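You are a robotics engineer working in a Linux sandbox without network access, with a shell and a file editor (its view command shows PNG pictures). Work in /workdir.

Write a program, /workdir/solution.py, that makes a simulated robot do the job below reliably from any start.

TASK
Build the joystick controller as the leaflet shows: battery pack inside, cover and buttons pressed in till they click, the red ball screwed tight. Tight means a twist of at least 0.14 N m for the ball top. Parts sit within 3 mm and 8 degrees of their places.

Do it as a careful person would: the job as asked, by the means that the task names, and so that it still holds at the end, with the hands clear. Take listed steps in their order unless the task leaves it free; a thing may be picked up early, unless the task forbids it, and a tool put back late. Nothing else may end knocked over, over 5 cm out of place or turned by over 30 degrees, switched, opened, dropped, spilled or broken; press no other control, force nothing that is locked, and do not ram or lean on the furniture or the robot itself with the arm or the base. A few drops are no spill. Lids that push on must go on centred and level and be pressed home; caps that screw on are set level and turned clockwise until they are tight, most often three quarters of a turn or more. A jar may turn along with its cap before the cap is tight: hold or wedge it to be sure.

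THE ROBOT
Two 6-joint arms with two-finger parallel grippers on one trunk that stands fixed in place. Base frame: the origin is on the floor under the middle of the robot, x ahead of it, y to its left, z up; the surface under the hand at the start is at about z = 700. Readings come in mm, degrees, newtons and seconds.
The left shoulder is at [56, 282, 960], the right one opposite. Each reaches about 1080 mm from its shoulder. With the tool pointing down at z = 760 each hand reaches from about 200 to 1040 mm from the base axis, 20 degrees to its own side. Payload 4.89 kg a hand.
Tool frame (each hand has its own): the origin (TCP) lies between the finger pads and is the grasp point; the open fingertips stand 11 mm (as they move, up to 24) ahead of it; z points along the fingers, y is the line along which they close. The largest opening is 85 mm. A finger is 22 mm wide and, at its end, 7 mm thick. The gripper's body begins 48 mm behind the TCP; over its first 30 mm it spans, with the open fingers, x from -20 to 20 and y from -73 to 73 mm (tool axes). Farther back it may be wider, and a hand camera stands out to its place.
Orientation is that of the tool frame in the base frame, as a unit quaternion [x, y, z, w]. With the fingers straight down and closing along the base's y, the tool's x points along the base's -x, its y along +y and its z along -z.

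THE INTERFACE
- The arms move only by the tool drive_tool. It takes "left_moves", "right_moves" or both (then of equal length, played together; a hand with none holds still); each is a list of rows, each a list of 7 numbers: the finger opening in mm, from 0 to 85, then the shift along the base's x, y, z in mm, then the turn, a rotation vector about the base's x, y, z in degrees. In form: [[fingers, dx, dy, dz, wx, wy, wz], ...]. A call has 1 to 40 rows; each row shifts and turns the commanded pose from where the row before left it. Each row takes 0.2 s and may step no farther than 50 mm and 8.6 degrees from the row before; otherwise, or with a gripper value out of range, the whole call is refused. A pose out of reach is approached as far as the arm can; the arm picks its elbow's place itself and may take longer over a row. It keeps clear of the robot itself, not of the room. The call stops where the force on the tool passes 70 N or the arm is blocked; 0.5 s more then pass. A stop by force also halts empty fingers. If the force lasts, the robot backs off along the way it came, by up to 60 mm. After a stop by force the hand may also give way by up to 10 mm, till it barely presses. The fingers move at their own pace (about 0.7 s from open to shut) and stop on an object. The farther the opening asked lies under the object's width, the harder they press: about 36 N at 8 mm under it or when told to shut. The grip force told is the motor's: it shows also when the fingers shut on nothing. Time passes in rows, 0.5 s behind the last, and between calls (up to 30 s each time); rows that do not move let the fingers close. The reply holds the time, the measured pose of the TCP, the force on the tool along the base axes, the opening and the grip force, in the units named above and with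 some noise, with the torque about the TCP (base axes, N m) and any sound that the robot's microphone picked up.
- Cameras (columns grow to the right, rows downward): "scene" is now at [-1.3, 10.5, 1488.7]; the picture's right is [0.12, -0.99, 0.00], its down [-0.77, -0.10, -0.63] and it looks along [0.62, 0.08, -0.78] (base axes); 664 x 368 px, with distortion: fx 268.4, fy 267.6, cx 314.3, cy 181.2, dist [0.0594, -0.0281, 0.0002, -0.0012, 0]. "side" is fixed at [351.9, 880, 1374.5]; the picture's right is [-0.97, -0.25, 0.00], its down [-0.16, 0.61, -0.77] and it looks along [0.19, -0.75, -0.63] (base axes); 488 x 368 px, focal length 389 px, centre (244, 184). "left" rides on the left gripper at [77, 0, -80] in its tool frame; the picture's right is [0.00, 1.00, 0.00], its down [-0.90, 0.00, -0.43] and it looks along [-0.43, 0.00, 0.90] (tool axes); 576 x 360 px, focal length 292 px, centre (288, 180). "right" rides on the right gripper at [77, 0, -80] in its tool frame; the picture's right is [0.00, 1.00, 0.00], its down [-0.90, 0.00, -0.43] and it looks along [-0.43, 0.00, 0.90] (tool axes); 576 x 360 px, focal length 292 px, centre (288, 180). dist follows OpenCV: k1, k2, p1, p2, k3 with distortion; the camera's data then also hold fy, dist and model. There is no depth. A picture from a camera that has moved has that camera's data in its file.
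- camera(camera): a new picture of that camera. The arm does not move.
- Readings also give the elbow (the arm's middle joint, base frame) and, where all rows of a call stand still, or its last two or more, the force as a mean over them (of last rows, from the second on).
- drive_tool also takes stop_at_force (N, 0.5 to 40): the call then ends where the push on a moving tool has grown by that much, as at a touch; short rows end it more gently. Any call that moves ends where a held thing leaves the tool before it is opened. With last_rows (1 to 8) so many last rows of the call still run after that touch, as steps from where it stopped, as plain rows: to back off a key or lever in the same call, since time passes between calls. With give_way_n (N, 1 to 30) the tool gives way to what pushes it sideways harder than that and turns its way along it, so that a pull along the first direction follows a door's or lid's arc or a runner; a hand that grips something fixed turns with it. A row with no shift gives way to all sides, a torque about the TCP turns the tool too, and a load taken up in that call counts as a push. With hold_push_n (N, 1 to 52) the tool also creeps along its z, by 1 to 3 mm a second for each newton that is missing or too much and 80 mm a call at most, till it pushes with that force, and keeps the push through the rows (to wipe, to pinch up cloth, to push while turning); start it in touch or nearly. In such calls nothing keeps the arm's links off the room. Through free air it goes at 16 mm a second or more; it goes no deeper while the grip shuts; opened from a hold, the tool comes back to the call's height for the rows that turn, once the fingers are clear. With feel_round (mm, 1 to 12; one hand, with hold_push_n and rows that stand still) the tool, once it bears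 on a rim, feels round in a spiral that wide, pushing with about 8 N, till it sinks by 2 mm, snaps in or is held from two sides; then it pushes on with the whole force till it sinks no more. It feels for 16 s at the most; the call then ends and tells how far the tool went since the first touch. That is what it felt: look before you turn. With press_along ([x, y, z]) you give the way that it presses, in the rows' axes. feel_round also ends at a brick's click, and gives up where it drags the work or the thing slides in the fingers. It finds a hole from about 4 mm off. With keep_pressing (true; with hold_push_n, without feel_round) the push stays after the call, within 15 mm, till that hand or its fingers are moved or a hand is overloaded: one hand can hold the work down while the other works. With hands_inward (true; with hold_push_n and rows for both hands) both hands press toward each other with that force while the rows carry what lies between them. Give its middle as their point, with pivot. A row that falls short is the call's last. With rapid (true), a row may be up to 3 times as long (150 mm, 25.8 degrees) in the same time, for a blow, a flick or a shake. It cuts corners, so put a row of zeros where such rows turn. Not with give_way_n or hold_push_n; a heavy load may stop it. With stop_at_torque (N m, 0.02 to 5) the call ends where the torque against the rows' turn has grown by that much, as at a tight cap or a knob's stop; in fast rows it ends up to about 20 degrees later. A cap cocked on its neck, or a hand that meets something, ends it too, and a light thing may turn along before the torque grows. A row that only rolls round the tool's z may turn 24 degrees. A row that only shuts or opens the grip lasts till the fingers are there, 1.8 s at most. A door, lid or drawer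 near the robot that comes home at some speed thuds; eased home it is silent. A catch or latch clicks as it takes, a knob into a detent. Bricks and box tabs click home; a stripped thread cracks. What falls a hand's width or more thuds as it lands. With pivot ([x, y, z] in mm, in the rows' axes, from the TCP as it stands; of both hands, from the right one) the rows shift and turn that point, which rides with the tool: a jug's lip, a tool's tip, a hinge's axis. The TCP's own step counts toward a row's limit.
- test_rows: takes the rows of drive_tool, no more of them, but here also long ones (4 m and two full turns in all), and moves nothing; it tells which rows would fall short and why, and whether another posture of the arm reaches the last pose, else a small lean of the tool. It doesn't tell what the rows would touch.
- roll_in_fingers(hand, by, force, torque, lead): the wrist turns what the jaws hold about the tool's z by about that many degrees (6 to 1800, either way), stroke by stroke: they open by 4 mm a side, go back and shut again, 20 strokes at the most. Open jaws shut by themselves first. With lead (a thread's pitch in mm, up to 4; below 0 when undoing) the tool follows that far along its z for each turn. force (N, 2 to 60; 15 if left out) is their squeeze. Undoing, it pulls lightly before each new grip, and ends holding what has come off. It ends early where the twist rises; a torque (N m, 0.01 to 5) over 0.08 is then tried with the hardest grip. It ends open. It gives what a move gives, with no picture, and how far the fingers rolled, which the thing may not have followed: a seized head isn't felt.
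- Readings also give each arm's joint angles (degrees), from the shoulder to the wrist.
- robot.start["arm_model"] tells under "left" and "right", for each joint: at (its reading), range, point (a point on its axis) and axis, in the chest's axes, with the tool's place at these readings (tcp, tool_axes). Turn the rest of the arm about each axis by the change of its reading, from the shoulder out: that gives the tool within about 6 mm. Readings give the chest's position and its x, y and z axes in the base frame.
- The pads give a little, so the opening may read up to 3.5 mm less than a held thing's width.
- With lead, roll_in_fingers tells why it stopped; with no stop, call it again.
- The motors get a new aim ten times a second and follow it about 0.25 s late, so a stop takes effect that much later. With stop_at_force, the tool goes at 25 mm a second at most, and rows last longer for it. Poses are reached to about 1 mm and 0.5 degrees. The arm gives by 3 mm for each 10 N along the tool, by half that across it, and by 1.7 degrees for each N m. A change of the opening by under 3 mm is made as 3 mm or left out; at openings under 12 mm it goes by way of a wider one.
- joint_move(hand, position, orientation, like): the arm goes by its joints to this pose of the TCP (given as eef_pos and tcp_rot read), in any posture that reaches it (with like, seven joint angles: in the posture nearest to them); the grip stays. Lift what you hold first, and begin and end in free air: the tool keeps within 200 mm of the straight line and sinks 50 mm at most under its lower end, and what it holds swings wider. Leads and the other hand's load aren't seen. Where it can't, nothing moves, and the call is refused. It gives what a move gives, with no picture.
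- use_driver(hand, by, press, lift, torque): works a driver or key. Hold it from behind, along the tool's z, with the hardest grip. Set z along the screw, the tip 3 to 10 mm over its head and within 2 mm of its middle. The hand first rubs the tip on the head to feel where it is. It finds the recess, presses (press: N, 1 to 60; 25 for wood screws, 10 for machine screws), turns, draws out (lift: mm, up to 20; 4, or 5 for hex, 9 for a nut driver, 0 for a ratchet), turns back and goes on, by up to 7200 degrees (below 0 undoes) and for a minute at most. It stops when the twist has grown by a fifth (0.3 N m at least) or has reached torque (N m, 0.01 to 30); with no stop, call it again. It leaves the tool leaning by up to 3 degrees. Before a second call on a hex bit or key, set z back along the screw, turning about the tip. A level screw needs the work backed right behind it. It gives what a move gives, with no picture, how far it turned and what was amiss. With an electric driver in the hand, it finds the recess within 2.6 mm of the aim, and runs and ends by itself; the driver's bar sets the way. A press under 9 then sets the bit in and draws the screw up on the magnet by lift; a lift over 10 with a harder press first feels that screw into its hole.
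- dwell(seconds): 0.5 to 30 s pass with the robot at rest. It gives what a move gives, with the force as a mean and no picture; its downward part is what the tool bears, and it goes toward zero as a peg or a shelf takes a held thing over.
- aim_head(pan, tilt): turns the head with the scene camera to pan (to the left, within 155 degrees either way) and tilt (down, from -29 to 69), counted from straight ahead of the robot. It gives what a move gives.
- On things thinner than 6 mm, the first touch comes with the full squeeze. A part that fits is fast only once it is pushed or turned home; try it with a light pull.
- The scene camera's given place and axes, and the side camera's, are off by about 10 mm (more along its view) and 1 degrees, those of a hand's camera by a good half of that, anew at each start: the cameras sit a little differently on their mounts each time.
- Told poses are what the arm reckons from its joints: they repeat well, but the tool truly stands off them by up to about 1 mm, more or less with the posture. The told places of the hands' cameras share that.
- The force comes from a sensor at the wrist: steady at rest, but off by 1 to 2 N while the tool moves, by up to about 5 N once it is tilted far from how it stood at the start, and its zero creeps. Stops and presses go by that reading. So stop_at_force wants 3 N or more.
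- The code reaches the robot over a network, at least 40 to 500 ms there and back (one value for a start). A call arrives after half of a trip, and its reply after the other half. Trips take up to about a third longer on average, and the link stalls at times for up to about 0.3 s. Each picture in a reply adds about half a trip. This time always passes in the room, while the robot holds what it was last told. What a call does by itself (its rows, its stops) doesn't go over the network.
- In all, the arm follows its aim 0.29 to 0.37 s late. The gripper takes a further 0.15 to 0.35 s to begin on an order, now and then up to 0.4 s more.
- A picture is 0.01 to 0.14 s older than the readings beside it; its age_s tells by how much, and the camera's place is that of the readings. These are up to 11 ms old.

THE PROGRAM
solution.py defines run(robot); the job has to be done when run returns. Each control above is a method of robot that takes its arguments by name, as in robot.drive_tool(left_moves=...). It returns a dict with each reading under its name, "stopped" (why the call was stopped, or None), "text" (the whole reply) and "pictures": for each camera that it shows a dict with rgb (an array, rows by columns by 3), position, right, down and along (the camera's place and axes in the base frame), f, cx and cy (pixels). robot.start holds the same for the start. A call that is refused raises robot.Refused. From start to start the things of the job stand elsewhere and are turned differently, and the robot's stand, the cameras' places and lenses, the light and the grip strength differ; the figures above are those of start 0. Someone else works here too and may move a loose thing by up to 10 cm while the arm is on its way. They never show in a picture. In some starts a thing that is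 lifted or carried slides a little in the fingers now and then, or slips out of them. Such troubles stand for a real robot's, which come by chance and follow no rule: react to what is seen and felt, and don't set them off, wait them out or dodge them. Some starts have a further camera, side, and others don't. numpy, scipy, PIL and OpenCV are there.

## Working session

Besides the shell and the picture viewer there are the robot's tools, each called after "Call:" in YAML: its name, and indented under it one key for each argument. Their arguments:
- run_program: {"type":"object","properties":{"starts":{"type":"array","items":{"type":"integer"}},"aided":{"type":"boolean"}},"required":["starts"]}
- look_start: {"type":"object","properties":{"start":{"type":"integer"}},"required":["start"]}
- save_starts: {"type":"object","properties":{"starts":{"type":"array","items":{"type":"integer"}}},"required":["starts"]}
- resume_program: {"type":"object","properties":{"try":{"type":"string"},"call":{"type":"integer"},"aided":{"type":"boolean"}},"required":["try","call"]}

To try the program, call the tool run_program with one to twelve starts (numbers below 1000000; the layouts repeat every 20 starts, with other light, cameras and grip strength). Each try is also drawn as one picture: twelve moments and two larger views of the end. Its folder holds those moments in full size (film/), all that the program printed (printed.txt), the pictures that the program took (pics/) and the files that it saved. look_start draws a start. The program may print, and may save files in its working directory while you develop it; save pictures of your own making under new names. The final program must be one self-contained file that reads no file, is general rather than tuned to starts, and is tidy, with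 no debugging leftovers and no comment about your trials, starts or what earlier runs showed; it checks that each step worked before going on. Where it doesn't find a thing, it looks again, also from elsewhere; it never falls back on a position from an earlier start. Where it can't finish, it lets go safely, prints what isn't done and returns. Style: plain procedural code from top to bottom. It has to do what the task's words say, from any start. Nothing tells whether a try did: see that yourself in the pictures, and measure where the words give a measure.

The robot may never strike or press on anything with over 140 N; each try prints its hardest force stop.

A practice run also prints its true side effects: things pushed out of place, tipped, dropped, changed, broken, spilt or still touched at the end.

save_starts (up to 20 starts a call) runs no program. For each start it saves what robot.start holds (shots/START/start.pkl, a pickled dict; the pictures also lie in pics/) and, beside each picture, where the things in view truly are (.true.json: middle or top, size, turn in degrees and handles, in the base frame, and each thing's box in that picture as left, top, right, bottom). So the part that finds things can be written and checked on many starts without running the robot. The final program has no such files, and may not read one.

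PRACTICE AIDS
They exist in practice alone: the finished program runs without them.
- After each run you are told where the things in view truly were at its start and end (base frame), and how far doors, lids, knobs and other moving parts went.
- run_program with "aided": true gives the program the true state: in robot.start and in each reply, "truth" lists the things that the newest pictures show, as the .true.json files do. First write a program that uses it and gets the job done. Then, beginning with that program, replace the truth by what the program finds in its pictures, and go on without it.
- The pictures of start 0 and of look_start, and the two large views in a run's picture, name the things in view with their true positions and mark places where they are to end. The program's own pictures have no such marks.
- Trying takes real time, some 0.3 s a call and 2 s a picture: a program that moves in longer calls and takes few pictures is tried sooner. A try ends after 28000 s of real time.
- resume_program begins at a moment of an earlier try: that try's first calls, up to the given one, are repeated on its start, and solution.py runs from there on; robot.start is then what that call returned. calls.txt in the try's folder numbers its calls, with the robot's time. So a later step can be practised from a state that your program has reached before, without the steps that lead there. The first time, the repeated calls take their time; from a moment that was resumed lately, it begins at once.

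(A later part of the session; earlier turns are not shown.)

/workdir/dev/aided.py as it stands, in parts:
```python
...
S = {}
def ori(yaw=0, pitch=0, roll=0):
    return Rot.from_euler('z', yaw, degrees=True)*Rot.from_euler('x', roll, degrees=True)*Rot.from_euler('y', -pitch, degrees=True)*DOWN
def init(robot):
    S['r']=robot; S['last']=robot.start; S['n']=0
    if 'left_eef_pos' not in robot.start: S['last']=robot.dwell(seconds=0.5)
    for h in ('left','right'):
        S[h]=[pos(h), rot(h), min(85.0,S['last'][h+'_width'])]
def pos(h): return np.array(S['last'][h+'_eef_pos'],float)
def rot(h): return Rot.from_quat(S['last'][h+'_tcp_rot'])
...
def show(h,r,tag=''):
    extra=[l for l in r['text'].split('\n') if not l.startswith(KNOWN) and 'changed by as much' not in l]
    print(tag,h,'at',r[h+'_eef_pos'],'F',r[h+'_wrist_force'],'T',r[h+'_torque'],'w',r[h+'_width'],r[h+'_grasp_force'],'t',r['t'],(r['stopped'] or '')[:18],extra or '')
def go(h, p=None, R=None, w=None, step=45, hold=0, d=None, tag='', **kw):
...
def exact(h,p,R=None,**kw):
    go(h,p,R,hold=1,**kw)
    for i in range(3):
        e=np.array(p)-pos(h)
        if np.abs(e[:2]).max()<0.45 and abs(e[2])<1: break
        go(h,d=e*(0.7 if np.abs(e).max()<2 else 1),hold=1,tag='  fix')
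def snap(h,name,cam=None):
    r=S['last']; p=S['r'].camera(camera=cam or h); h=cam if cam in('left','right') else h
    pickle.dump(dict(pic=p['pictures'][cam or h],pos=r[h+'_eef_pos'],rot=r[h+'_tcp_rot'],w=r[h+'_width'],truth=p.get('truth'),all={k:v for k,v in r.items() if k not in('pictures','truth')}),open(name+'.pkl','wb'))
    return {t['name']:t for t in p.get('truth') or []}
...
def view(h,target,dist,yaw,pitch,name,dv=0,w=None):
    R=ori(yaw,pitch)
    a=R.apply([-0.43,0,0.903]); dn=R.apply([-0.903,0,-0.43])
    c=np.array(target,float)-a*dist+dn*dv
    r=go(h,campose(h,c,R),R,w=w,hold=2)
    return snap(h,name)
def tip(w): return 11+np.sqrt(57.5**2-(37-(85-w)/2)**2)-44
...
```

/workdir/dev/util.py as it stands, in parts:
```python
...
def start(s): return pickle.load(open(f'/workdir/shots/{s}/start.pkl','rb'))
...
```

```bash
cd /workdir
cat dev/base.py > solution.py; cat >> solution.py <<'EOF'
HOLE={'small white':(68,-45),'small pink':(68,-95),'red':(2,-12),'yellow':(12,-56),'green':(2,-100),'blue':(-52,-12),'orange':(-42,-56),'teal':(-52,-100)}
K={}
def look(h,name,cam=None):
    S['n']+=1
    T=snap(h,'%03d_%s'%(S['n'],name),cam)
    for n,t in T.items():
        if n in K and n!=S.get('held') and np.linalg.norm(np.array(t['centre'])-K[n]['centre'])>6: print('MOVED',n,K[n]['centre'],K[n]['yaw'],'->',t['centre'],t['yaw'],t['tilt'],'t',S['last']['t'])
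    K.update(T); return T
def case(uv):
    c=K['joystick controller case']; a=np.radians(c['yaw']+90)
    return np.array(c['centre'][:2])+[uv[0]*np.cos(a)-uv[1]*np.sin(a),uv[0]*np.sin(a)+uv[1]*np.cos(a)]
def rel(h,n,tag):
    t=K[n]; print('INHAND',tag,n,(np.array(t['centre'])-pos(h)).round(1),t['yaw'],t['tilt'],'w',S['last'][h+'_width'])
def pick(h,n,w,below,yaw):
    k=n.replace(' ','_')
    for a in range(3):
        c=np.array(K[n]['centre'])
        go(h,[c[0]-15,c[1],870],ori(yaw),w=w+16,hold=1); look(h,k+'_far')
        c=np.array(K[n]['centre'])
        if K[n]['tilt']>5: print('GIVEUP',n,K[n]); return False
        z=K[n]['foot_top_z'][1]-below+tip(w)
        go(h,[c[0],c[1],z+45],hold=1); look(h,k+'_near')
        if np.linalg.norm(c-K[n]['centre'])>3: continue
        exact(h,[c[0],c[1],z],stop_at_force=8)
        go(h,w=max(0,w-10),hold=3,tag='grip')
        look(h,k+'_grip')
        if abs(S['last'][h+'_width']-w)>3: print('MISS',n); go(h,w=w+16,hold=2); go(h,[c[0],c[1],870]); continue
        S['held']=n; rel(h,n,'grip')
        go(h,[c[0],c[1],z+110],hold=1); look(h,k+'_lift'); rel(h,n,'lift')
        if abs(S['last'][h+'_width']-w)>3: print('LOST',n,K[n]); look(h,k+'_lost','scene'); continue
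        return True
    return False
def place(h,n,w,uv,ztop,depth):
    k=n.replace(' ','_'); p=case(uv)
    go(h,[p[0],p[1],pos(h)[2]],hold=1); look(h,k+'_high'); rel(h,n,'high')
    if abs(S['last'][h+'_width']-w)>3:
        robot=S['r']; robot.dwell(seconds=2); look(h,k+'_lost','scene'); print('LOST',n,K[n]); return False
    p=case(uv); dz=pos(h)[2]-K[n]['foot_top_z'][0]
    off=np.array(K[n]['centre'][:2])-pos(h)[:2]
    if np.linalg.norm(off)>1.5: p=p-off
    exact(h,[p[0],p[1],ztop+5+dz]); look(h,k+'_over'); rel(h,n,'over')
    go(h,d=[0,0,-5-depth],step=2,stop_at_force=5,tag='insert')
    print('DEPTH',n,round(ztop+dz-pos(h)[2],1),depth)
    return True
def release(h,n,w,press):
    k=n.replace(' ','_')
    go(h,w=w+6,hold=3); go(h,d=[0,0,30],hold=1)
    if press:
        go(h,w=0,hold=3); go(h,d=[0,0,-40],step=2,stop_at_force=4,tag='touch')
        for f in (15,30,40,50):
            r=go(h,hold=5,hold_push_n=f,tag='push')
            if 'snap' in r['text']: print('SNAP',n,f); break
        else: print('NOSNAP',n)
        go(h,d=[0,0,60],hold=1)
    go(h,[pos(h)[0],pos(h)[1],860],hold=1); look(h,k+'_done'); print('DONE',n,K[n]['centre'],K[n]['tilt']); S['held']=None
def run(robot):
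    init(robot)
    K.update({t['name']:t for t in robot.start['truth']})
    b=K['battery pack']['centre']
    K.setdefault('joystick controller case',dict(centre=[b[0],b[1]-275,748],yaw=-90))
    c=K['joystick controller case']['centre']; C=[c[0],c[1],752]
    park={'left':[480,520,1000],'right':[480,-520,1000]}
    go('left',park['left']); go('right',park['right'],hold=1); look('left','scene','scene')
    for h,sg in (('right',-1),('left',1)):
        for i,(yaw,pitch,d) in enumerate([(0,0,270),(50*sg,5,250),(-35*sg,-12,240),(-85*sg,5,280),(0,22,240)]):
            view(h,C,d,yaw,pitch,'cal_%s%d'%(h,i),dv=25)
        if h=='right': go(h,park[h],ori())
    jobs=[('left','battery pack',58,9,0,(68,70),752.5,12,0),('left','battery cover',40,9,0,(68,70),752.5,5,1)]
    jobs+=[('right',k+' arcade button',28 if 'small' in k else 34,13,0,v,752.5,12,1) for k,v in HOLE.items()]
    jobs+=[('left','lever sleeve',14,14,0,(-25,78),796,40,0),('left','dust washer',40,7,-90,(-25,78),796,38,0),('left','ball top',35,26,0,(-25,78),796,6,0)]
    last='left'
    for h,n,w,below,yaw,uv,ztop,depth,press in jobs:
        if h!=last: go(last,park[last],ori())
        last=h
        for a in range(2):
            if not pick(h,n,w,below,yaw): break
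            if place(h,n,w,uv,ztop,depth):
                if n=='ball top':
                    r=robot.roll_in_fingers(hand=h,by=360,force=20,torque=0.2,lead=1.0); S['last']=r; show(h,r,'roll'); S[h]=[pos(h),rot(h),50]
                release(h,n,w+(10 if n=='ball top' else 0),press); break
        S['held']=None
        go(h,[pos(h)[0],pos(h)[1],870])
    go(h,park[h],ori()); look(h,'end','scene')
EOF
cp solution.py dev/aided.py
```

```text
(no output)
```

Call:
run_program:
  starts: [1,2,3,4,5,6]
  aided: true

```text
start 1: the program ran to its end; ended at 503 s after 355 calls; force stops 1, the hardest at 70 N; side effects: none; picture: runs/009_start1/film.png
truly, at the start (base frame, mm): battery pack middle [690.0, 275.0, 717.0], turned -90.0 degrees; lever sleeve middle [498.0, 428.0, 716.0], turned -140.0 degrees; dust washer middle [585.0, 235.0, 714.0], turned -90.0 degrees; red arcade button middle [648.0, -240.0, 721.0], turned 176.0 degrees; yellow arcade button middle [778.0, -330.0, 721.0], turned 176.0 degrees; green arcade button middle [716.0, -245.0, 721.0], turned 176.0 degrees; blue arcade button middle [710.0, -325.0, 721.0], turned 176.0 degrees; orange arcade button middle [642.0, -320.0, 721.0], turned 176.0 degrees; teal arcade button middle [580.0, -235.0, 721.0], turned 176.0 degrees; small white arcade button middle [574.0, -315.0, 721.0], turned 176.0 degrees; small pink arcade button middle [783.0, -250.0, 721.0], turned 176.0 degrees; battery cover middle [770.0, 275.0, 714.0], turned -90.0 degrees; ball top middle [637.0, 275.0, 721.0], turned -180.0 degrees; button tray middle [679.0, -282.0, 706.0], turned -94.0 degrees; lever parts tray middle [675.0, 275.0, 708.0], turned -90.0 degrees; joystick controller case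 middle [690.0, 0.0, 748.0], turned -90.0 degrees
truly, at the end (base frame, mm): battery pack middle [758.0, 70.0, 735.0], turned -90.0 degrees; lever sleeve middle [665.0, 77.0, 769.0], turned -136.0 degrees; dust washer middle [665.0, 77.0, 754.0], turned -90.0 degrees; red arcade button middle [692.0, -12.0, 747.0], turned 171.0 degrees; yellow arcade button middle [702.0, -56.0, 747.0], turned 173.0 degrees; green arcade button middle [692.0, -100.0, 747.0], turned 173.0 degrees; blue arcade button middle [638.0, -12.0, 747.0], turned 172.0 degrees; orange arcade button middle [648.0, -56.0, 747.0], turned 173.0 degrees; teal arcade button middle [638.0, -100.0, 747.0], turned 173.0 degrees; small white arcade button middle [758.0, -45.0, 747.0], turned 176.0 degrees; small pink arcade button middle [758.0, -95.0, 747.0], turned 176.0 degrees; battery cover middle [758.0, 70.0, 758.0], turned -90.0 degrees; ball top middle [665.0, 78.0, 809.0], turned 178.0 degrees; button tray middle [679.0, -282.0, 706.0], turned -94.0 degrees; lever parts tray middle [675.0, 275.0, 708.0], turned -90.0 degrees
: 1, the hardest at 70 N']
grip [637.  275.  734.2] left at [636.7, 274.7, 734.7] F [0.2, -0.6, 1.1] T [0.06, 0.01, 0.04] w 34.8 32.3 t 454.5  ['stops so far: 1, the hardest at 70 N']
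INHAND grip ball top [  0.3  -0.7 -13.7] 180.0 0 w 34.8
 [637.  275.  844.2] left at [636.4, 274.6, 844.2] F [0.4, -0.3, -0.3] T [0.04, 0.05, 0.0] w 34.8 32.5 t 456.2  ['stops so far: 1, the hardest at 70 N']
INHAND lift ball top [  0.6  -0.6 -13.2] 180.0 0 w 34.8
 [665.   78.  844.2] left at [664.7, 77.3, 844.2] F [-0.1, 0.6, 0.0] T [-0.11, -0.01, 0.0] w 34.8 32.8 t 458.2  ['stops so far: 1, the hardest at 70 N']
INHAND high ball top [  0.3  -0.3 -13.2] 180.0 0 w 34.8
 [665.   78.  830.2] left at [664.6, 77.1, 830.0] F [0.2, 0.3, 0.4] T [-0.03, 0.04, 0.01] w 34.8 32.3 t 459.5  ['stops so far: 1, the hardest at 70 N']
  fix [665.3  78.6 830.3] left at [664.5, 78.3, 830.0] F [0.2, -0.1, 0.3] T [0.02, 0.03, 0.01] w 34.8 32.4 t 460.6  ['stops so far: 1, the hardest at 70 N']
  fix [665.6  78.4 830.5] left at [665.6, 78.3, 829.7] F [0.0, 0.0, 0.5] T [-0.01, 0.0, 0.0] w 34.8 32.2 t 461.8  ['stops so far: 1, the hardest at 70 N']
  fix [665.2  78.2 830.8] left at [665.9, 77.1, 830.8] F [0.0, -0.1, 0.5] T [-0.01, 0.0, -0.01] w 34.8 32.5 t 462.9  ['stops so far: 1, the hardest at 70 N']
INHAND over ball top [  0.1  -0.1 -13.8] 180.0 0 w 34.8
insert [665.2  78.2 819.8] left at [664.9, 78.1, 823.4] F [-0.7, 1.2, -2.4] T [0.03, 0.06, 0.01] w 34.8 32.3 t 464.8 stopped in row 6 ( ['stops so far: 1, the hardest at 70 N']
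DEPTH ball top 1.8 6
roll left at [665.1, 77.9, 824.0] F [0.0, 0.0, 0.5] T [0.0, 0.02, 0.0] w 51.3 0.1 t 494.5  ['stops so far: 1, the hardest at 70 N', 'fingers rolled: 360.0', 'strokes: 4']
 [665.1  77.9 824. ] left at [665.1, 77.9, 824.0] F [-0.2, 0.3, 0.2] T [-0.05, -0.01, 0.0] w 51.3 0.0 t 496.1  ['stops so far: 1, the hardest at 70 N']
 [665.1  77.9 854. ] left at [664.3, 77.6, 854.0] F [0.4, 0.1, 0.0] T [-0.03, 0.06, 0.01] w 51.3 0.1 t 497.2  ['stops so far: 1, the hardest at 70 N']
 [664.3  77.6 860. ] left at [663.2, 77.5, 860.4] F [0.5, -0.3, -0.1] T [0.04, 0.07, -0.01] w 51.3 0.2 t 498.3  ['stops so far: 1, the hardest at 70 N']
DONE ball top [665.0, 78.0, 809.0] 0
 [663.2  77.5 870. ] left at [662.1, 77.5, 869.6] F [0.3, 0.2, 0.0] T [-0.03, 0.05, 0.0] w 51.3 0.1 t 499.4  ['stops so far: 1, the hardest at 70 N']
 [ 480.  520. 1000.] left at [478.3, 520.4, 999.3] F [0.5, -0.4, 0.4] T [0.07, 0.05, 0.01] w 51.3 0.0 t 502.5  ['stops so far: 1, the hardest at 70 N']

start 2: the program ran to its end; ended at 543 s after 354 calls; force stops 0; side effects: none; picture: runs/009_start2/film.png
truly, at the start (base frame, mm): battery pack middle [640.0, 235.0, 717.0], turned -92.0 degrees; lever sleeve middle [537.0, 279.0, 721.0], turned -92.0 degrees; dust washer middle [534.0, 199.0, 714.0], turned -92.0 degrees; red arcade button middle [599.0, -304.0, 721.0], turned 177.0 degrees; yellow arcade button middle [731.0, -392.0, 721.0], turned 177.0 degrees; green arcade button middle [667.0, -308.0, 721.0], turned 177.0 degrees; blue arcade button middle [663.0, -388.0, 721.0], turned 177.0 degrees; orange arcade button middle [595.0, -384.0, 721.0], turned 177.0 degrees; teal arcade button middle [532.0, -300.0, 721.0], turned 177.0 degrees; small white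 arcade button middle [527.0, -380.0, 721.0], turned 177.0 degrees; small pink arcade button middle [735.0, -312.0, 721.0], turned 177.0 degrees; battery cover middle [720.0, 232.0, 714.0], turned -92.0 degrees; ball top middle [588.0, 237.0, 721.0], turned 178.0 degrees; lever parts tray middle [625.0, 236.0, 708.0], turned -92.0 degrees; button tray middle [631.0, -346.0, 706.0], turned -93.0 degrees; joystick controller case middle [640.0, -50.0, 748.0], turned -90.0 degrees
truly, at the end (base frame, mm): battery pack middle [707.0, 20.0, 735.0], turned -90.0 degrees; lever sleeve middle [614.0, 27.0, 769.0], turned -93.0 degrees; dust washer middle [615.0, 28.0, 784.0], turned -90.0 degrees; red arcade button middle [642.0, -62.0, 747.0], turned 175.0 degrees; yellow arcade button middle [652.0, -106.0, 747.0], turned 176.0 degrees; green arcade button middle [642.0, -150.0, 747.0], turned 176.0 degrees; blue arcade button middle [588.0, -63.0, 747.0], turned 178.0 degrees; orange arcade button middle [598.0, -107.0, 747.0], turned 178.0 degrees; teal arcade button middle [588.0, -151.0, 747.0], turned 177.0 degrees; small white arcade button middle [708.0, -95.0, 747.0], turned 176.0 degrees; small pink arcade button middle [708.0, -145.0, 747.0], turned 177.0 degrees; battery cover middle [708.0, 20.0, 758.0], turned -89.0 degrees; ball top middle [615.0, 28.0, 808.0], turned 179.0 degrees; button tray middle [631.0, -346.0, 706.0], turned -93.0 degrees; lever parts tray middle [625.0, 236.0, 708.0], turned -92.0 degrees; game chip middle [810.0, 500.0, 703.0], turned 90.0 degrees
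, -0.6, -0.1] T [0.09, 0.02, 0.02] w 46.7 0.1 t 488.6  
 [615.6  28.1 834.6] left at [615.2, 28.2, 834.7] F [0.7, -0.4, -0.7] T [0.05, 0.09, -0.01] w 46.7 0.0 t 489.8  
 [615.2  28.2 860. ] left at [615.3, 28.2, 860.0] F [0.8, -0.1, -0.7] T [0.01, 0.1, 0.0] w 46.7 0.0 t 491.1  
DONE dust washer [615.0, 28.0, 784.0] 29
 [615.3  28.2 870. ] left at [614.9, 28.5, 869.6] F [0.4, -0.5, -0.9] T [0.07, 0.05, 0.0] w 46.7 0.1 t 492.5  
 [573. 237. 870.] left at [572.4, 237.2, 870.1] F [0.7, -0.4, -0.3] T [0.06, 0.09, 0.01] w 51.5 0.1 t 495.9  
MOVED game chip [810.0, 300.0, 703.0] 90.0 -> [810.0, 340.0, 703.0] 90.0 0 t 495.9
 [588.  237.  779.2] left at [588.1, 237.2, 778.8] F [0.2, -0.4, 0.0] T [0.05, 0.02, 0.02] w 51.5 0.0 t 497.9  
 [588.  237.  734.2] left at [587.6, 237.3, 733.8] F [0.8, -0.2, 0.0] T [0.03, 0.11, 0.03] w 51.5 0.0 t 501.1  
grip [588.  237.  734.2] left at [587.7, 237.3, 734.0] F [1.1, -0.5, 0.4] T [0.05, 0.13, 0.04] w 34.7 32.9 t 503.3  
INHAND grip ball top [  0.3  -0.3 -13. ] 178.0 1 w 34.7
 [588.  237.  844.2] left at [587.4, 237.3, 843.9] F [0.8, -0.5, -0.7] T [0.08, 0.09, 0.0] w 34.7 33.1 t 505.3  
INHAND lift ball top [ -0.4  -0.3 -12.9] 178.0 1 w 34.7
 [615.   28.  843.9] left at [614.8, 27.6, 843.4] F [0.5, -0.1, -0.9] T [0.01, 0.07, 0.02] w 34.7 33.5 t 507.7  
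INHAND high ball top [ -0.8  -0.6 -12.4] 178.0 1 w 34.7
 [615.   28.  829.4] left at [615.2, 28.1, 829.1] F [0.5, -0.7, -0.3] T [0.09, 0.07, 0.03] w 34.7 32.5 t 509.2  
INHAND over ball top [ -1.2  -1.1 -12.1] 178.0 1 w 34.7
insert [615.   28.  818.4] left at [615.2, 28.3, 822.0] F [0.8, -0.3, 0.4] T [0.04, 0.1, 0.04] w 34.7 33.7 t 511.6 stopped in row 6 ( 
DEPTH ball top 2.4 6
roll left at [614.7, 28.2, 821.5] F [0.7, -0.4, -0.3] T [0.06, 0.09, 0.02] w 51.2 0.1 t 532.0  ['fingers rolled: 360.0', 'strokes: 3']
 [614.7  28.2 821.5] left at [614.7, 28.2, 821.5] F [0.5, -0.4, -0.1] T [0.05, 0.06, 0.02] w 51.2 0.1 t 533.7  
 [614.7  28.2 851.5] left at [615.8, 28.1, 851.0] F [0.6, -0.3, -0.5] T [0.04, 0.08, 0.02] w 51.2 0.0 t 534.9  
 [615.8  28.1 860. ] left at [616.6, 28.0, 859.5] F [1.0, -0.1, -0.3] T [0.01, 0.12, 0.01] w 51.2 0.0 t 536.1  
DONE ball top [615.0, 28.0, 808.0] 0
 [616.6  28.  870. ] left at [616.6, 28.1, 869.6] F [0.4, -0.5, -0.7] T [0.07, 0.05, 0.01] w 51.2 0.1 t 537.5  
 [ 480.  520. 1000.] left at [481.0, 520.6, 1001.1] F [0.7, -0.7, 0.0] T [0.11, 0.09, 0.02] w 51.2 0.0 t 543.0  
MOVED game chip [810.0, 340.0, 703.0] 90.0 -> [810.0, 500.0, 703.0] 90.0 0 t 543.0

start 3: the program ran to its end; ended at 499 s after 356 calls; force stops 0; side effects: none; picture: runs/009_start3/film.png
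truly, at the start (base frame, mm): battery pack middle [590.0, 175.0, 717.0], turned -90.0 degrees; lever sleeve middle [457.0, 305.0, 716.0], turned 143.0 degrees; dust washer middle [485.0, 135.0, 714.0], turned -90.0 degrees; red arcade button middle [541.0, -335.0, 721.0], turned -180.0 degrees; yellow arcade button middle [677.0, -415.0, 721.0], turned -180.0 degrees; green arcade button middle [609.0, -335.0, 721.0], turned -180.0 degrees; blue arcade button middle [609.0, -415.0, 721.0], turned -180.0 degrees; orange arcade button middle [541.0, -415.0, 721.0], turned -180.0 degrees; teal arcade button middle [473.0, -335.0, 721.0], turned -180.0 degrees; small white arcade button middle [473.0, -415.0, 721.0], turned -180.0 degrees; small pink arcade button middle [677.0, -335.0, 721.0], turned -180.0 degrees; battery cover middle [670.0, 175.0, 714.0], turned -90.0 degrees; ball top middle [537.0, 175.0, 721.0], turned -180.0 degrees; button tray middle [575.0, -375.0, 706.0], turned -90.0 degrees; joystick controller case middle [590.0, -100.0, 748.0], turned -90.0 degrees; lever parts tray middle [575.0, 175.0, 708.0], turned -90.0 degrees
truly, at the end (base frame, mm): battery pack middle [658.0, -30.0, 735.0], turned -91.0 degrees; lever sleeve middle [566.0, -21.0, 769.0], turned 141.0 degrees; dust washer middle [566.0, -21.0, 754.0], turned -90.0 degrees; red arcade button middle [592.0, -111.0, 747.0], turned -179.0 degrees; yellow arcade button middle [602.0, -155.0, 747.0], turned 180.0 degrees; green arcade button middle [592.0, -199.0, 747.0], turned -179.0 degrees; blue arcade button middle [538.0, -111.0, 747.0], turned 180.0 degrees; orange arcade button middle [548.0, -155.0, 747.0], turned 180.0 degrees; teal arcade button middle [538.0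, -199.0, 747.0], turned 179.0 degrees; small white arcade button middle [658.0, -144.0, 747.0], turned 180.0 degrees; small pink arcade button middle [658.0, -194.0, 747.0], turned 179.0 degrees; battery cover middle [658.0, -29.0, 758.0], turned -90.0 degrees; ball top middle [565.0, -21.0, 808.0], turned -180.0 degrees; button tray middle [575.0, -375.0, 706.0], turned -90.0 degrees; game chip middle [760.0, 530.0, 703.0], turned 90.0 degrees; game chip middle [760.0, 490.0, 703.0], turned 90.0 degrees
.3, -0.5] T [0.22, 0.09, 0.0] w 50.9 0.0 t 449.6  
MOVED game chip [760.0, 250.0, 703.0] 90.0 -> [760.0, 290.0, 703.0] 90.0 0 t 449.6
 [537.  175.  779.2] left at [539.2, 175.2, 776.9] F [-0.1, -0.7, 0.4] T [0.1, -0.01, 0.03] w 50.9 0.0 t 451.3  
 [537.  175.  734.2] left at [538.8, 175.2, 732.0] F [0.1, -0.4, 0.9] T [0.08, 0.03, 0.03] w 50.9 0.0 t 454.2  
  fix [535.2 174.8 736.5] left at [537.0, 175.3, 734.1] F [0.3, -0.4, -0.2] T [0.08, 0.04, 0.03] w 50.9 0.0 t 455.3  
grip [535.2 174.8 736.5] left at [537.0, 175.3, 734.2] F [0.0, -0.2, 0.4] T [0.08, 0.02, 0.02] w 34.9 30.5 t 457.2  
INHAND grip ball top [  0.    0.7 -13.2] -180.0 0 w 34.9
 [537.  175.  844.2] left at [538.3, 175.3, 841.6] F [0.1, 0.0, -0.5] T [0.02, 0.03, 0.0] w 34.9 30.1 t 459.0  
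INHAND lift ball top [  0.7   0.7 -12.6] -180.0 0 w 34.9
 [565.  -22.  841.6] left at [566.6, -21.5, 839.3] F [0.3, 0.3, -0.4] T [-0.03, 0.08, 0.02] w 34.9 30.9 t 461.3  
INHAND high ball top [  0.4   0.5 -13.3] -180.0 0 w 34.9
 [565.  -22.  830.3] left at [566.8, -21.2, 828.1] F [0.0, -0.2, 0.4] T [0.05, 0.02, 0.05] w 34.9 30.8 t 462.6  
  fix [563.2 -22.8 832.5] left at [565.8, -22.0, 830.4] F [0.5, -0.3, -0.9] T [0.07, 0.09, 0.02] w 34.9 30.7 t 463.7  
  fix [562.6 -22.8 832.4] left at [564.5, -21.9, 830.1] F [0.7, -0.4, -0.4] T [0.06, 0.1, 0.01] w 34.9 30.3 t 464.8  
  fix [563.  -22.9 832.6] left at [564.5, -21.8, 830.0] F [0.7, -0.3, -0.6] T [0.06, 0.11, 0.02] w 34.9 30.0 t 465.9  
INHAND over ball top [  0.5   0.8 -13. ] -180.0 0 w 34.9
insert [563.  -22.9 821.6] left at [564.6, -22.1, 822.4] F [0.5, -0.1, -0.1] T [0.03, 0.1, 0.03] w 34.9 30.8 t 468.0 stopped in row 6 ( 
DEPTH ball top 2.9 6
roll left at [564.1, -22.2, 821.8] F [0.6, -0.5, -0.4] T [0.07, 0.11, 0.03] w 51.2 0.1 t 488.2  ['fingers rolled: 360.0', 'strokes: 3']
 [564.1 -22.2 821.8] left at [564.1, -22.2, 821.8] F [0.6, -0.7, -0.6] T [0.11, 0.09, 0.03] w 51.2 0.0 t 489.7  
 [564.1 -22.2 851.8] left at [564.1, -22.2, 851.2] F [0.6, -0.4, -0.1] T [0.06, 0.09, 0.01] w 51.2 0.0 t 490.9  
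 [564.1 -22.2 860. ] left at [563.6, -22.2, 859.4] F [0.0, -0.5, -0.4] T [0.08, 0.01, -0.01] w 51.2 0.1 t 492.0  
DONE ball top [565.0, -21.0, 808.0] 0
 [563.6 -22.2 870. ] left at [563.6, -21.8, 869.7] F [-0.1, -0.6, -0.5] T [0.1, -0.02, 0.01] w 51.2 0.1 t 493.1  
 [ 480.  520. 1000.] left at [481.2, 521.1, 1000.7] F [0.6, -0.6, -0.6] T [0.11, 0.08, 0.02] w 51.2 0.1 t 498.4  
MOVED game chip [760.0, 290.0, 703.0] 90.0 -> [760.0, 490.0, 703.0] 90.0 0 t 498.4

start 4: the program ran to its end; ended at 559 s after 365 calls; force stops 0; side effects: none; picture: runs/009_start4/film.png
truly, at the start (base frame, mm): battery pack middle [690.0, 325.0, 717.0], turned -90.0 degrees; lever sleeve middle [585.0, 365.0, 721.0], turned -90.0 degrees; dust washer middle [585.0, 285.0, 714.0], turned -90.0 degrees; red arcade button middle [642.0, -232.0, 721.0], turned -177.0 degrees; yellow arcade button middle [782.0, -304.0, 721.0], turned -177.0 degrees; green arcade button middle [710.0, -228.0, 721.0], turned -177.0 degrees; blue arcade button middle [714.0, -308.0, 721.0], turned -177.0 degrees; orange arcade button middle [646.0, -312.0, 721.0], turned -177.0 degrees; teal arcade button middle [574.0, -236.0, 721.0], turned -177.0 degrees; small white arcade button middle [578.0, -316.0, 721.0], turned -177.0 degrees; small pink arcade button middle [778.0, -225.0, 721.0], turned -177.0 degrees; battery cover middle [770.0, 325.0, 714.0], turned -90.0 degrees; ball top middle [637.0, 325.0, 721.0], turned -180.0 degrees; joystick controller case middle [690.0, 50.0, 748.0], turned -90.0 degrees; lever parts tray middle [675.0, 325.0, 708.0], turned -90.0 degrees; button tray middle [678.0, -270.0, 706.0], turned -87.0 degrees
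truly, at the end (base frame, mm): battery pack middle [757.0, 121.0, 735.0], turned -90.0 degrees; lever sleeve middle [665.0, 129.0, 769.0], turned -90.0 degrees; dust washer middle [665.0, 128.0, 784.0], turned -89.0 degrees; red arcade button middle [692.0, 36.0, 760.0], turned -174.0 degrees; yellow arcade button middle [702.0, -6.0, 747.0], turned -173.0 degrees; green arcade button middle [692.0, -50.0, 747.0], turned -178.0 degrees; blue arcade button middle [638.0, 38.0, 747.0], turned -175.0 degrees; orange arcade button middle [648.0, -6.0, 747.0], turned -173.0 degrees; teal arcade button middle [638.0, -50.0, 747.0], turned -177.0 degrees; small white arcade button middle [758.0, 5.0, 747.0], turned -176.0 degrees; small pink arcade button middle [758.0, -45.0, 747.0], turned -176.0 degrees; battery cover middle [757.0, 120.0, 758.0], turned -90.0 degrees; ball top middle [664.0, 128.0, 808.0], turned 180.0 degrees; lever parts tray middle [675.0, 325.0, 708.0], turned -90.0 degrees; button tray middle [678.0, -270.0, 706.0], turned -87.0 degrees
.8 804.4] left at [665.8, 127.8, 804.4] F [-0.1, -0.7, 1.5] T [0.1, 0.0, -0.01] w 46.4 0.1 t 496.8  
 [665.8 127.8 834.4] left at [665.1, 127.9, 834.3] F [-0.7, -0.8, 0.1] T [0.11, -0.1, -0.02] w 46.4 0.2 t 498.1  
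 [665.1 127.9 860. ] left at [665.3, 127.9, 859.6] F [-0.4, -0.4, 0.5] T [0.06, -0.04, -0.02] w 46.4 0.0 t 499.3  
DONE dust washer [666.0, 128.0, 784.0] 29
 [665.3 127.9 870. ] left at [665.0, 128.0, 869.7] F [-0.8, -0.2, 0.5] T [0.03, -0.11, -0.02] w 46.4 0.1 t 500.6  
 [622. 325. 870.] left at [621.8, 325.2, 870.0] F [0.1, -0.6, 0.5] T [0.1, 0.02, -0.01] w 51.6 0.1 t 504.1  
MOVED game chip [860.0, 400.0, 703.0] 90.0 -> [860.0, 440.0, 703.0] 90.0 0 t 504.1
 [637.  325.  779.2] left at [636.4, 324.7, 778.9] F [0.2, -0.8, 1.5] T [0.11, 0.04, -0.01] w 51.6 0.0 t 506.0  
 [637.  325.  734.2] left at [636.9, 324.9, 734.0] F [-0.5, -0.9, 1.0] T [0.12, -0.06, 0.0] w 51.6 0.1 t 509.1  
grip [637.  325.  734.2] left at [636.9, 325.0, 734.2] F [-0.7, -0.4, 1.4] T [0.08, -0.09, -0.01] w 34.8 37.5 t 511.3  
INHAND grip ball top [  0.1   0.  -13.2] -180.0 0 w 34.8
 [637.  325.  844.2] left at [636.4, 325.1, 844.1] F [-0.2, -0.9, -0.3] T [0.14, -0.02, -0.02] w 34.8 37.7 t 513.1  
INHAND lift ball top [ -0.4  -0.1 -13.1] -180.0 0 w 34.8
 [665.  128.  844.1] left at [664.6, 127.4, 844.0] F [0.1, 0.4, -0.1] T [-0.05, 0.04, -0.01] w 34.8 37.7 t 515.4  
INHAND high ball top [  0.4   0.6 -13. ] 180.0 0 w 34.8
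 [665. 128. 830.] left at [664.6, 128.0, 829.9] F [0.2, -0.8, 0.8] T [0.12, 0.04, 0.0] w 34.8 37.6 t 517.1  
INHAND over ball top [  0.4   0.  -12.9] 180.0 0 w 34.8
insert [665. 128. 819.] left at [664.2, 127.8, 822.3] F [-0.6, -1.1, 1.2] T [0.15, -0.05, -0.01] w 34.8 36.9 t 519.2 stopped in row 6 ( 
DEPTH ball top 2.7 6
roll left at [663.7, 128.0, 822.1] F [-0.2, -0.2, 0.7] T [0.04, -0.02, -0.02] w 51.2 0.0 t 550.6  ['fingers rolled: 360.0', 'strokes: 4']
 [663.7 128.  822.1] left at [663.7, 128.0, 822.1] F [0.0, -0.3, 0.3] T [0.06, 0.01, -0.03] w 51.2 0.1 t 552.3  
 [663.7 128.  852.1] left at [663.2, 128.0, 851.6] F [-0.2, -0.6, -0.1] T [0.09, -0.03, -0.03] w 51.2 0.1 t 553.5  
 [663.2 128.  860. ] left at [662.9, 128.0, 859.2] F [0.1, -0.5, -0.1] T [0.07, 0.03, -0.03] w 51.2 0.0 t 554.8  
DONE ball top [664.0, 128.0, 808.0] 0
 [662.9 128.  870. ] left at [662.7, 128.2, 869.9] F [-0.1, -0.4, 0.0] T [0.05, -0.01, -0.04] w 51.2 0.1 t 556.1  
 [ 480.  520. 1000.] left at [479.7, 519.1, 999.3] F [-0.2, -1.0, -0.1] T [0.16, -0.02, -0.01] w 51.2 0.0 t 559.1

start 5: the program ran to its end; ended at 508 s after 341 calls; force stops 0; side effects: none; picture: runs/009_start5/film.png
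truly, at the start (base frame, mm): battery pack middle [590.0, 275.0, 717.0], turned -90.0 degrees; lever sleeve middle [485.0, 315.0, 721.0], turned -90.0 degrees; dust washer middle [485.0, 235.0, 714.0], turned -90.0 degrees; red arcade button middle [541.0, -235.0, 721.0], turned -180.0 degrees; yellow arcade button middle [677.0, -315.0, 721.0], turned -180.0 degrees; green arcade button middle [609.0, -235.0, 721.0], turned 180.0 degrees; blue arcade button middle [609.0, -315.0, 721.0], turned 180.0 degrees; orange arcade button middle [541.0, -315.0, 721.0], turned -180.0 degrees; teal arcade button middle [473.0, -235.0, 721.0], turned -180.0 degrees; small white arcade button middle [473.0, -315.0, 721.0], turned 180.0 degrees; small pink arcade button middle [677.0, -235.0, 721.0], turned 180.0 degrees; battery cover middle [670.0, 275.0, 714.0], turned -90.0 degrees; ball top middle [537.0, 275.0, 721.0], turned -180.0 degrees; lever parts tray middle [575.0, 275.0, 708.0], turned -90.0 degrees; button tray middle [575.0, -275.0, 706.0], turned -90.0 degrees; joystick controller case middle [590.0, 0.0, 748.0], turned -90.0 degrees
truly, at the end (base frame, mm): battery pack middle [657.0, 71.0, 735.0], turned -90.0 degrees; lever sleeve middle [565.0, 77.0, 769.0], turned -90.0 degrees; dust washer middle [565.0, 78.0, 754.0], turned -90.0 degrees; red arcade button middle [592.0, -12.0, 747.0], turned 171.0 degrees; yellow arcade button middle [602.0, -56.0, 747.0], turned 180.0 degrees; green arcade button middle [592.0, -100.0, 747.0], turned -180.0 degrees; blue arcade button middle [538.0, -12.0, 747.0], turned -180.0 degrees; orange arcade button middle [548.0, -56.0, 747.0], turned 180.0 degrees; teal arcade button middle [538.0, -100.0, 747.0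], turned 180.0 degrees; small white arcade button middle [658.0, -45.0, 747.0], turned 179.0 degrees; small pink arcade button middle [658.0, -95.0, 747.0], turned -180.0 degrees; battery cover middle [658.0, 70.0, 758.0], turned -90.0 degrees; ball top middle [565.0, 78.0, 808.0], turned -180.0 degrees; lever parts tray middle [575.0, 275.0, 708.0], turned -90.0 degrees; button tray middle [575.0, -275.0, 706.0], turned -90.0 degrees; game chip middle [760.0, 510.0, 703.0], turned 90.0 degrees
0.01, -0.02] w 46.8 0.1 t 447.4  
 [565.   77.8 860. ] left at [564.9, 77.8, 860.0] F [0.5, 0.1, -0.5] T [-0.01, 0.04, -0.02] w 46.8 0.0 t 448.8  
DONE dust washer [565.0, 78.0, 754.0] 0
 [564.9  77.8 870. ] left at [564.9, 77.6, 870.1] F [0.2, 0.3, -0.2] T [-0.04, 0.01, -0.03] w 46.8 0.2 t 450.0  
 [522. 275. 870.] left at [521.6, 275.1, 870.0] F [0.3, -0.2, -0.1] T [0.03, 0.04, -0.02] w 51.6 0.2 t 453.4  
MOVED game chip [760.0, 350.0, 703.0] 90.0 -> [760.0, 390.0, 703.0] 90.0 0 t 453.4
 [537.  275.  779.2] left at [536.5, 275.1, 778.8] F [0.1, 0.7, 0.0] T [-0.08, 0.02, -0.02] w 51.6 0.1 t 455.2  
 [537.  275.  734.2] left at [536.6, 275.4, 733.6] F [0.4, 0.2, 0.2] T [-0.01, 0.06, -0.01] w 51.6 0.1 t 458.2  
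grip [537.  275.  734.2] left at [536.7, 275.3, 733.7] F [0.4, 0.0, 0.7] T [-0.02, 0.04, -0.01] w 34.8 33.4 t 460.4  
INHAND grip ball top [  0.3  -0.3 -12.7] 180.0 0 w 34.8
 [537.  275.  844.2] left at [536.4, 275.2, 844.2] F [0.5, 0.0, -0.6] T [0.0, 0.06, -0.02] w 34.8 33.7 t 462.2  
INHAND lift ball top [  0.6  -0.2 -12.2] -180.0 0 w 34.8
 [565.   78.  844.2] left at [565.0, 77.3, 843.8] F [-0.2, 0.8, -0.3] T [-0.12, -0.03, -0.02] w 34.8 33.7 t 464.4  
INHAND high ball top [  0.   -0.3 -12.8] -180.0 0 w 34.8
 [565.   78.  829.8] left at [564.1, 78.0, 829.5] F [0.2, 0.7, -0.2] T [-0.1, 0.02, 0.0] w 34.8 33.9 t 465.8  
  fix [565.6  78.  830. ] left at [565.3, 77.7, 829.4] F [0.3, 0.6, -0.3] T [-0.07, 0.02, -0.01] w 34.8 34.4 t 467.0  
INHAND over ball top [ -0.3  -0.7 -12.4] -180.0 0 w 34.8
insert [565.6  78.  819. ] left at [564.9, 78.3, 821.8] F [0.5, 0.7, 0.1] T [-0.1, 0.04, 0.01] w 34.8 33.6 t 469.2 stopped in row 6 ( 
DEPTH ball top 3.0 6
roll left at [564.7, 78.1, 821.1] F [0.1, -0.1, -0.1] T [0.03, 0.01, -0.01] w 51.1 0.0 t 499.5  ['fingers rolled: 360.0', 'strokes: 4']
 [564.7  78.1 821.1] left at [564.7, 78.1, 821.1] F [0.2, 0.0, 0.0] T [0.01, 0.03, -0.02] w 51.1 0.0 t 501.1  
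 [564.7  78.1 851.1] left at [564.6, 78.6, 850.5] F [0.6, 0.4, -0.3] T [-0.07, 0.08, -0.03] w 51.1 0.0 t 502.3  
 [564.6  78.6 860. ] left at [564.4, 78.4, 859.9] F [0.5, 0.6, -0.5] T [-0.09, 0.06, -0.01] w 51.1 0.1 t 503.5  
DONE ball top [565.0, 78.0, 808.0] 0
 [564.4  78.4 870. ] left at [564.3, 78.3, 869.7] F [0.3, 0.2, -0.9] T [-0.02, 0.03, -0.03] w 51.1 0.0 t 504.7  
 [ 480.  520. 1000.] left at [479.3, 519.2, 999.2] F [0.3, -0.6, -0.2] T [0.09, 0.03, -0.01] w 51.1 0.1 t 507.7  
MOVED game chip [760.0, 390.0, 703.0] 90.0 -> [760.0, 510.0, 703.0] 90.0 0 t 507.7

start 6: the program ran to its end; ended at 590 s after 349 calls; force stops 0; side effects: none; picture: runs/009_start6/film.png
truly, at the start (base frame, mm): battery pack middle [740.0, 325.0, 717.0], turned -90.0 degrees; lever sleeve middle [610.0, 450.0, 716.0], turned 2.0 degrees; dust washer middle [635.0, 285.0, 714.0], turned -90.0 degrees; red arcade button middle [700.0, -188.0, 721.0], turned 176.0 degrees; yellow arcade button middle [829.0, -277.0, 721.0], turned 176.0 degrees; green arcade button middle [767.0, -193.0, 721.0], turned 176.0 degrees; blue arcade button middle [762.0, -272.0, 721.0], turned 176.0 degrees; orange arcade button middle [694.0, -267.0, 721.0], turned 176.0 degrees; teal arcade button middle [632.0, -183.0, 721.0], turned 176.0 degrees; small white arcade button middle [626.0, -263.0, 721.0], turned 176.0 degrees; small pink arcade button middle [835.0, -198.0, 721.0], turned 176.0 degrees; battery cover middle [820.0, 325.0, 714.0], turned -90.0 degrees; ball top middle [687.0, 325.0, 721.0], turned -180.0 degrees; button tray middle [731.0, -230.0, 706.0], turned -94.0 degrees; lever parts tray middle [725.0, 325.0, 708.0], turned -90.0 degrees; joystick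 controller case middle [740.0, 50.0, 748.0], turned -90.0 degrees
truly, at the end (base frame, mm): battery pack middle [807.0, 121.0, 735.0], turned -89.0 degrees; lever sleeve middle [715.0, 128.0, 769.0], turned 8.0 degrees; dust washer middle [715.0, 129.0, 754.0], turned -90.0 degrees; red arcade button middle [742.0, 38.0, 747.0], turned 173.0 degrees; yellow arcade button middle [752.0, -6.0, 747.0], turned 173.0 degrees; green arcade button middle [742.0, -50.0, 747.0], turned 174.0 degrees; blue arcade button middle [688.0, 38.0, 747.0], turned 173.0 degrees; orange arcade button middle [698.0, -6.0, 747.0], turned 174.0 degrees; teal arcade button middle [688.0, -50.0, 747.0], turned 174.0 degrees; small white arcade button middle [808.0, 5.0, 747.0], turned 175.0 degrees; small pink arcade button middle [808.0, -45.0, 747.0], turned 167.0 degrees; battery cover middle [808.0, 120.0, 758.0], turned -90.0 degrees; ball top middle [715.0, 128.0, 808.0], turned -180.0 degrees; lever parts tray middle [725.0, 325.0, 708.0], turned -90.0 degrees
 804.4] left at [715.7, 128.1, 804.4] F [-0.1, 0.2, 0.9] T [-0.05, -0.01, 0.0] w 45.6 0.0 t 524.2  
 [715.7 128.2 834.4] left at [715.2, 128.3, 834.3] F [0.2, 0.6, -0.6] T [-0.11, 0.05, -0.03] w 45.6 0.1 t 525.6  
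 [715.2 128.3 860. ] left at [714.4, 128.2, 859.9] F [0.0, 0.3, -0.7] T [-0.07, 0.02, 0.0] w 45.6 0.1 t 527.0  
DONE dust washer [715.0, 129.0, 754.0] 0
 [714.4 128.2 870. ] left at [714.4, 128.1, 870.1] F [-0.1, 0.3, -1.0] T [-0.04, -0.03, -0.02] w 45.6 0.1 t 528.8  
 [672. 325. 870.] left at [672.3, 324.5, 869.8] F [-0.2, 0.2, -0.9] T [-0.06, -0.01, 0.0] w 50.8 0.1 t 532.3  
 [687.  325.  779.2] left at [686.8, 325.0, 778.8] F [-0.1, 0.5, 0.4] T [-0.08, -0.01, 0.0] w 50.8 0.1 t 534.6  
MOVED game chip [910.0, 400.0, 703.0] 90.0 -> [910.0, 440.0, 703.0] 90.0 0 t 534.6
 [687.  325.  734.2] left at [687.1, 324.9, 734.6] F [-0.1, 0.5, -0.2] T [-0.08, -0.01, 0.01] w 50.8 0.1 t 538.0  
grip [687.  325.  734.2] left at [687.1, 324.9, 734.7] F [0.0, 0.2, 0.1] T [-0.05, 0.0, 0.0] w 34.8 24.9 t 540.2  
INHAND grip ball top [ -0.1   0.1 -13.7] -180.0 0 w 34.8
 [687.  325.  844.2] left at [686.6, 324.9, 844.2] F [0.3, -0.1, -1.0] T [-0.02, 0.06, -0.03] w 34.8 25.3 t 542.4  
INHAND lift ball top [ -0.6   0.1 -13.2] -180.0 0 w 34.8
 [715.  128.  844.2] left at [715.0, 127.4, 844.4] F [-0.4, 1.5, -0.3] T [-0.23, -0.03, -0.01] w 34.8 24.6 t 545.0  
INHAND high ball top [  0.    0.6 -13.4] -180.0 0 w 34.8
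 [715.  128.  831.4] left at [714.8, 127.7, 831.3] F [0.1, 0.0, 0.3] T [-0.01, 0.03, 0.04] w 34.8 25.0 t 547.0  
INHAND over ball top [  0.2   0.3 -13.3] -180.0 0 w 34.8
insert [715.  128.  820.4] left at [715.1, 127.9, 822.8] F [0.2, 0.3, 0.6] T [-0.07, 0.09, -0.01] w 34.8 24.3 t 549.7 stopped in row 6 ( 
DEPTH ball top 3.6 6
roll left at [714.8, 127.9, 822.4] F [0.5, 0.3, -0.5] T [-0.06, 0.08, -0.01] w 51.2 0.1 t 580.2  ['fingers rolled: 360.0', 'strokes: 4']
 [714.8 127.9 822.4] left at [714.8, 127.9, 822.4] F [0.3, 0.4, -0.4] T [-0.07, 0.06, -0.03] w 51.2 0.0 t 581.9  
 [714.8 127.9 852.4] left at [714.7, 128.2, 852.1] F [0.5, 0.2, -1.0] T [-0.03, 0.08, -0.02] w 51.2 0.0 t 583.3  
 [714.7 128.2 860. ] left at [714.8, 128.0, 858.9] F [-0.1, 0.6, -0.1] T [-0.1, 0.01, -0.01] w 51.2 0.0 t 584.7  
DONE ball top [715.0, 128.0, 808.0] 0
 [714.8 128.  870. ] left at [714.6, 128.0, 869.4] F [-0.2, 0.2, -0.8] T [-0.03, -0.02, -0.04] w 51.2 0.0 t 586.4  
 [ 480.  520. 1000.] left at [480.2, 519.3, 998.7] F [0.1, -0.1, -0.3] T [0.01, 0.04, -0.01] w 51.2 0.0 t 589.6
```

```bash
cd /workdir; df -h . | tail -1; for d in runs/*; do n=${d#runs/}; if [ ${n%%_*} -gt 8 ]; then echo == $d; grep -E "^(MOVED|LOST|MISS|GIVEUP|NOSNAP|Trace)|left the tool|heard: [^s]" $d/printed.txt | cut -c1-230; grep ^SNAP $d/printed.txt | awk '{printf "%s ",$NF}'; grep ^DEPTH $d/printed.txt | awk '{printf "%s/%s ",$(NF-1),$NF}'; echo; fi; done
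```

```text
/dev/vda        252G  2.1G   80G   3% /
== runs/009_start1
MOVED game chip [860.0, 390.0, 703.0] 90.0 -> [860.0, 350.0, 703.0] 90.0 0 t 419.9
MOVED game chip [860.0, 350.0, 703.0] 90.0 -> [860.0, 390.0, 703.0] 90.0 0 t 449.7
30 15 15 30 30 15 30 30 30 12.3/12 2.4/5 11.5/12 12.8/12 11.6/12 12.0/12 11.7/12 12.1/12 12.3/12 12.0/12 40.9/40 38.3/38 1.8/6 
== runs/009_start2
MOVED game chip [810.0, 500.0, 703.0] 90.0 -> [810.0, 340.0, 703.0] 90.0 0 t 45.7
MOVED game chip [810.0, 340.0, 703.0] 90.0 -> [810.0, 300.0, 703.0] 90.0 0 t 467.6
MOVED game chip [810.0, 300.0, 703.0] 90.0 -> [810.0, 340.0, 703.0] 90.0 0 t 495.9
MOVED game chip [810.0, 340.0, 703.0] 90.0 -> [810.0, 500.0, 703.0] 90.0 0 t 543.0
30 30 30 15 15 30 15 15 15 12.3/12 0.0/5 12.8/12 11.7/12 13.2/12 12.7/12 12.0/12 11.8/12 11.3/12 12.3/12 40.4/40 10.0/38 2.4/6 
== runs/009_start3
MOVED game chip [760.0, 490.0, 703.0] 90.0 -> [760.0, 290.0, 703.0] 90.0 0 t 43.0
MOVED game chip [760.0, 290.0, 703.0] 90.0 -> [760.0, 530.0, 703.0] 90.0 0 t 106.1
MOVED game chip [760.0, 530.0, 703.0] 90.0 -> [760.0, 290.0, 703.0] 90.0 0 t 391.0
MOVED game chip [760.0, 290.0, 703.0] 90.0 -> [760.0, 330.0, 703.0] 90.0 0 t 392.5
MOVED game chip [760.0, 330.0, 703.0] 90.0 -> [760.0, 250.0, 703.0] 90.0 0 t 422.3
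MOVED game chip [760.0, 250.0, 703.0] 90.0 -> [760.0, 290.0, 703.0] 90.0 0 t 449.6
MOVED game chip [760.0, 290.0, 703.0] 90.0 -> [760.0, 490.0, 703.0] 90.0 0 t 498.4
30 15 30 30 30 30 30 30 15 12.7/12 1.9/5 12.2/12 11.6/12 11.9/12 12.0/12 12.0/12 12.1/12 12.6/12 12.2/12 41.0/40 38.6/38 2.9/6 
== runs/009_start4
MOVED red arcade button [642.0, -232.0, 721.0] -177.0 -> [628.0, -269.0, 721.0] -177.0 0 t 192.7
NOSNAP red arcade button
MOVED game chip [860.0, 440.0, 703.0] 90.0 -> [860.0, 400.0, 703.0] 90.0 0 t 472.7
MOVED game chip [860.0, 400.0, 703.0] 90.0 -> [860.0, 440.0, 703.0] 90.0 0 t 504.1
30 30 30 30 30 30 15 30 12.5/12 2.2/5 11.4/12 11.8/12 5.3/12 8.7/12 12.4/12 11.9/12 12.0/12 11.5/12 41.0/40 10.5/38 2.7/6 
== runs/009_start5
MOVED game chip [760.0, 510.0, 703.0] 90.0 -> [760.0, 390.0, 703.0] 90.0 0 t 44.0
MOVED game chip [760.0, 390.0, 703.0] 90.0 -> [760.0, 350.0, 703.0] 90.0 0 t 423.7
MOVED game chip [760.0, 350.0, 703.0] 90.0 -> [760.0, 390.0, 703.0] 90.0 0 t 453.4
MOVED game chip [760.0, 390.0, 703.0] 90.0 -> [760.0, 510.0, 703.0] 90.0 0 t 507.7
30 30 30 15 15 30 15 30 30 11.9/12 1.8/5 12.6/12 12.5/12 12.0/12 12.0/12 11.5/12 11.6/12 12.4/12 12.0/12 40.9/40 38.6/38 3.0/6 
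== runs/009_start6
MOVED battery pack [740.0, 325.0, 717.0] -90.0 -> [741.0, 295.0, 717.0] -89.0 0 t 51.9
MOVED game chip [910.0, 440.0, 703.0] 90.0 -> [910.0, 400.0, 703.0] 90.0 0 t 54.1
MOVED game chip [910.0, 400.0, 703.0] 90.0 -> [910.0, 440.0, 703.0] 90.0 0 t 56.1
MOVED game chip [910.0, 440.0, 703.0] 90.0 -> [910.0, 480.0, 703.0] 90.0 0 t 463.7
MOVED game chip [910.0, 480.0, 703.0] 90.0 -> [910.0, 400.0, 703.0] 90.0 0 t 497.0
MOVED game chip [910.0, 400.0, 703.0] 90.0 -> [910.0, 440.0, 703.0] 90.0 0 t 534.6
30 30 30 30 30 30 30 15 30 12.2/12 2.4/5 12.3/12 11.8/12 11.2/12 12.2/12 11.6/12 12.1/12 12.3/12 12.1/12 10.8/40 10.5/38 3.6/6 
```

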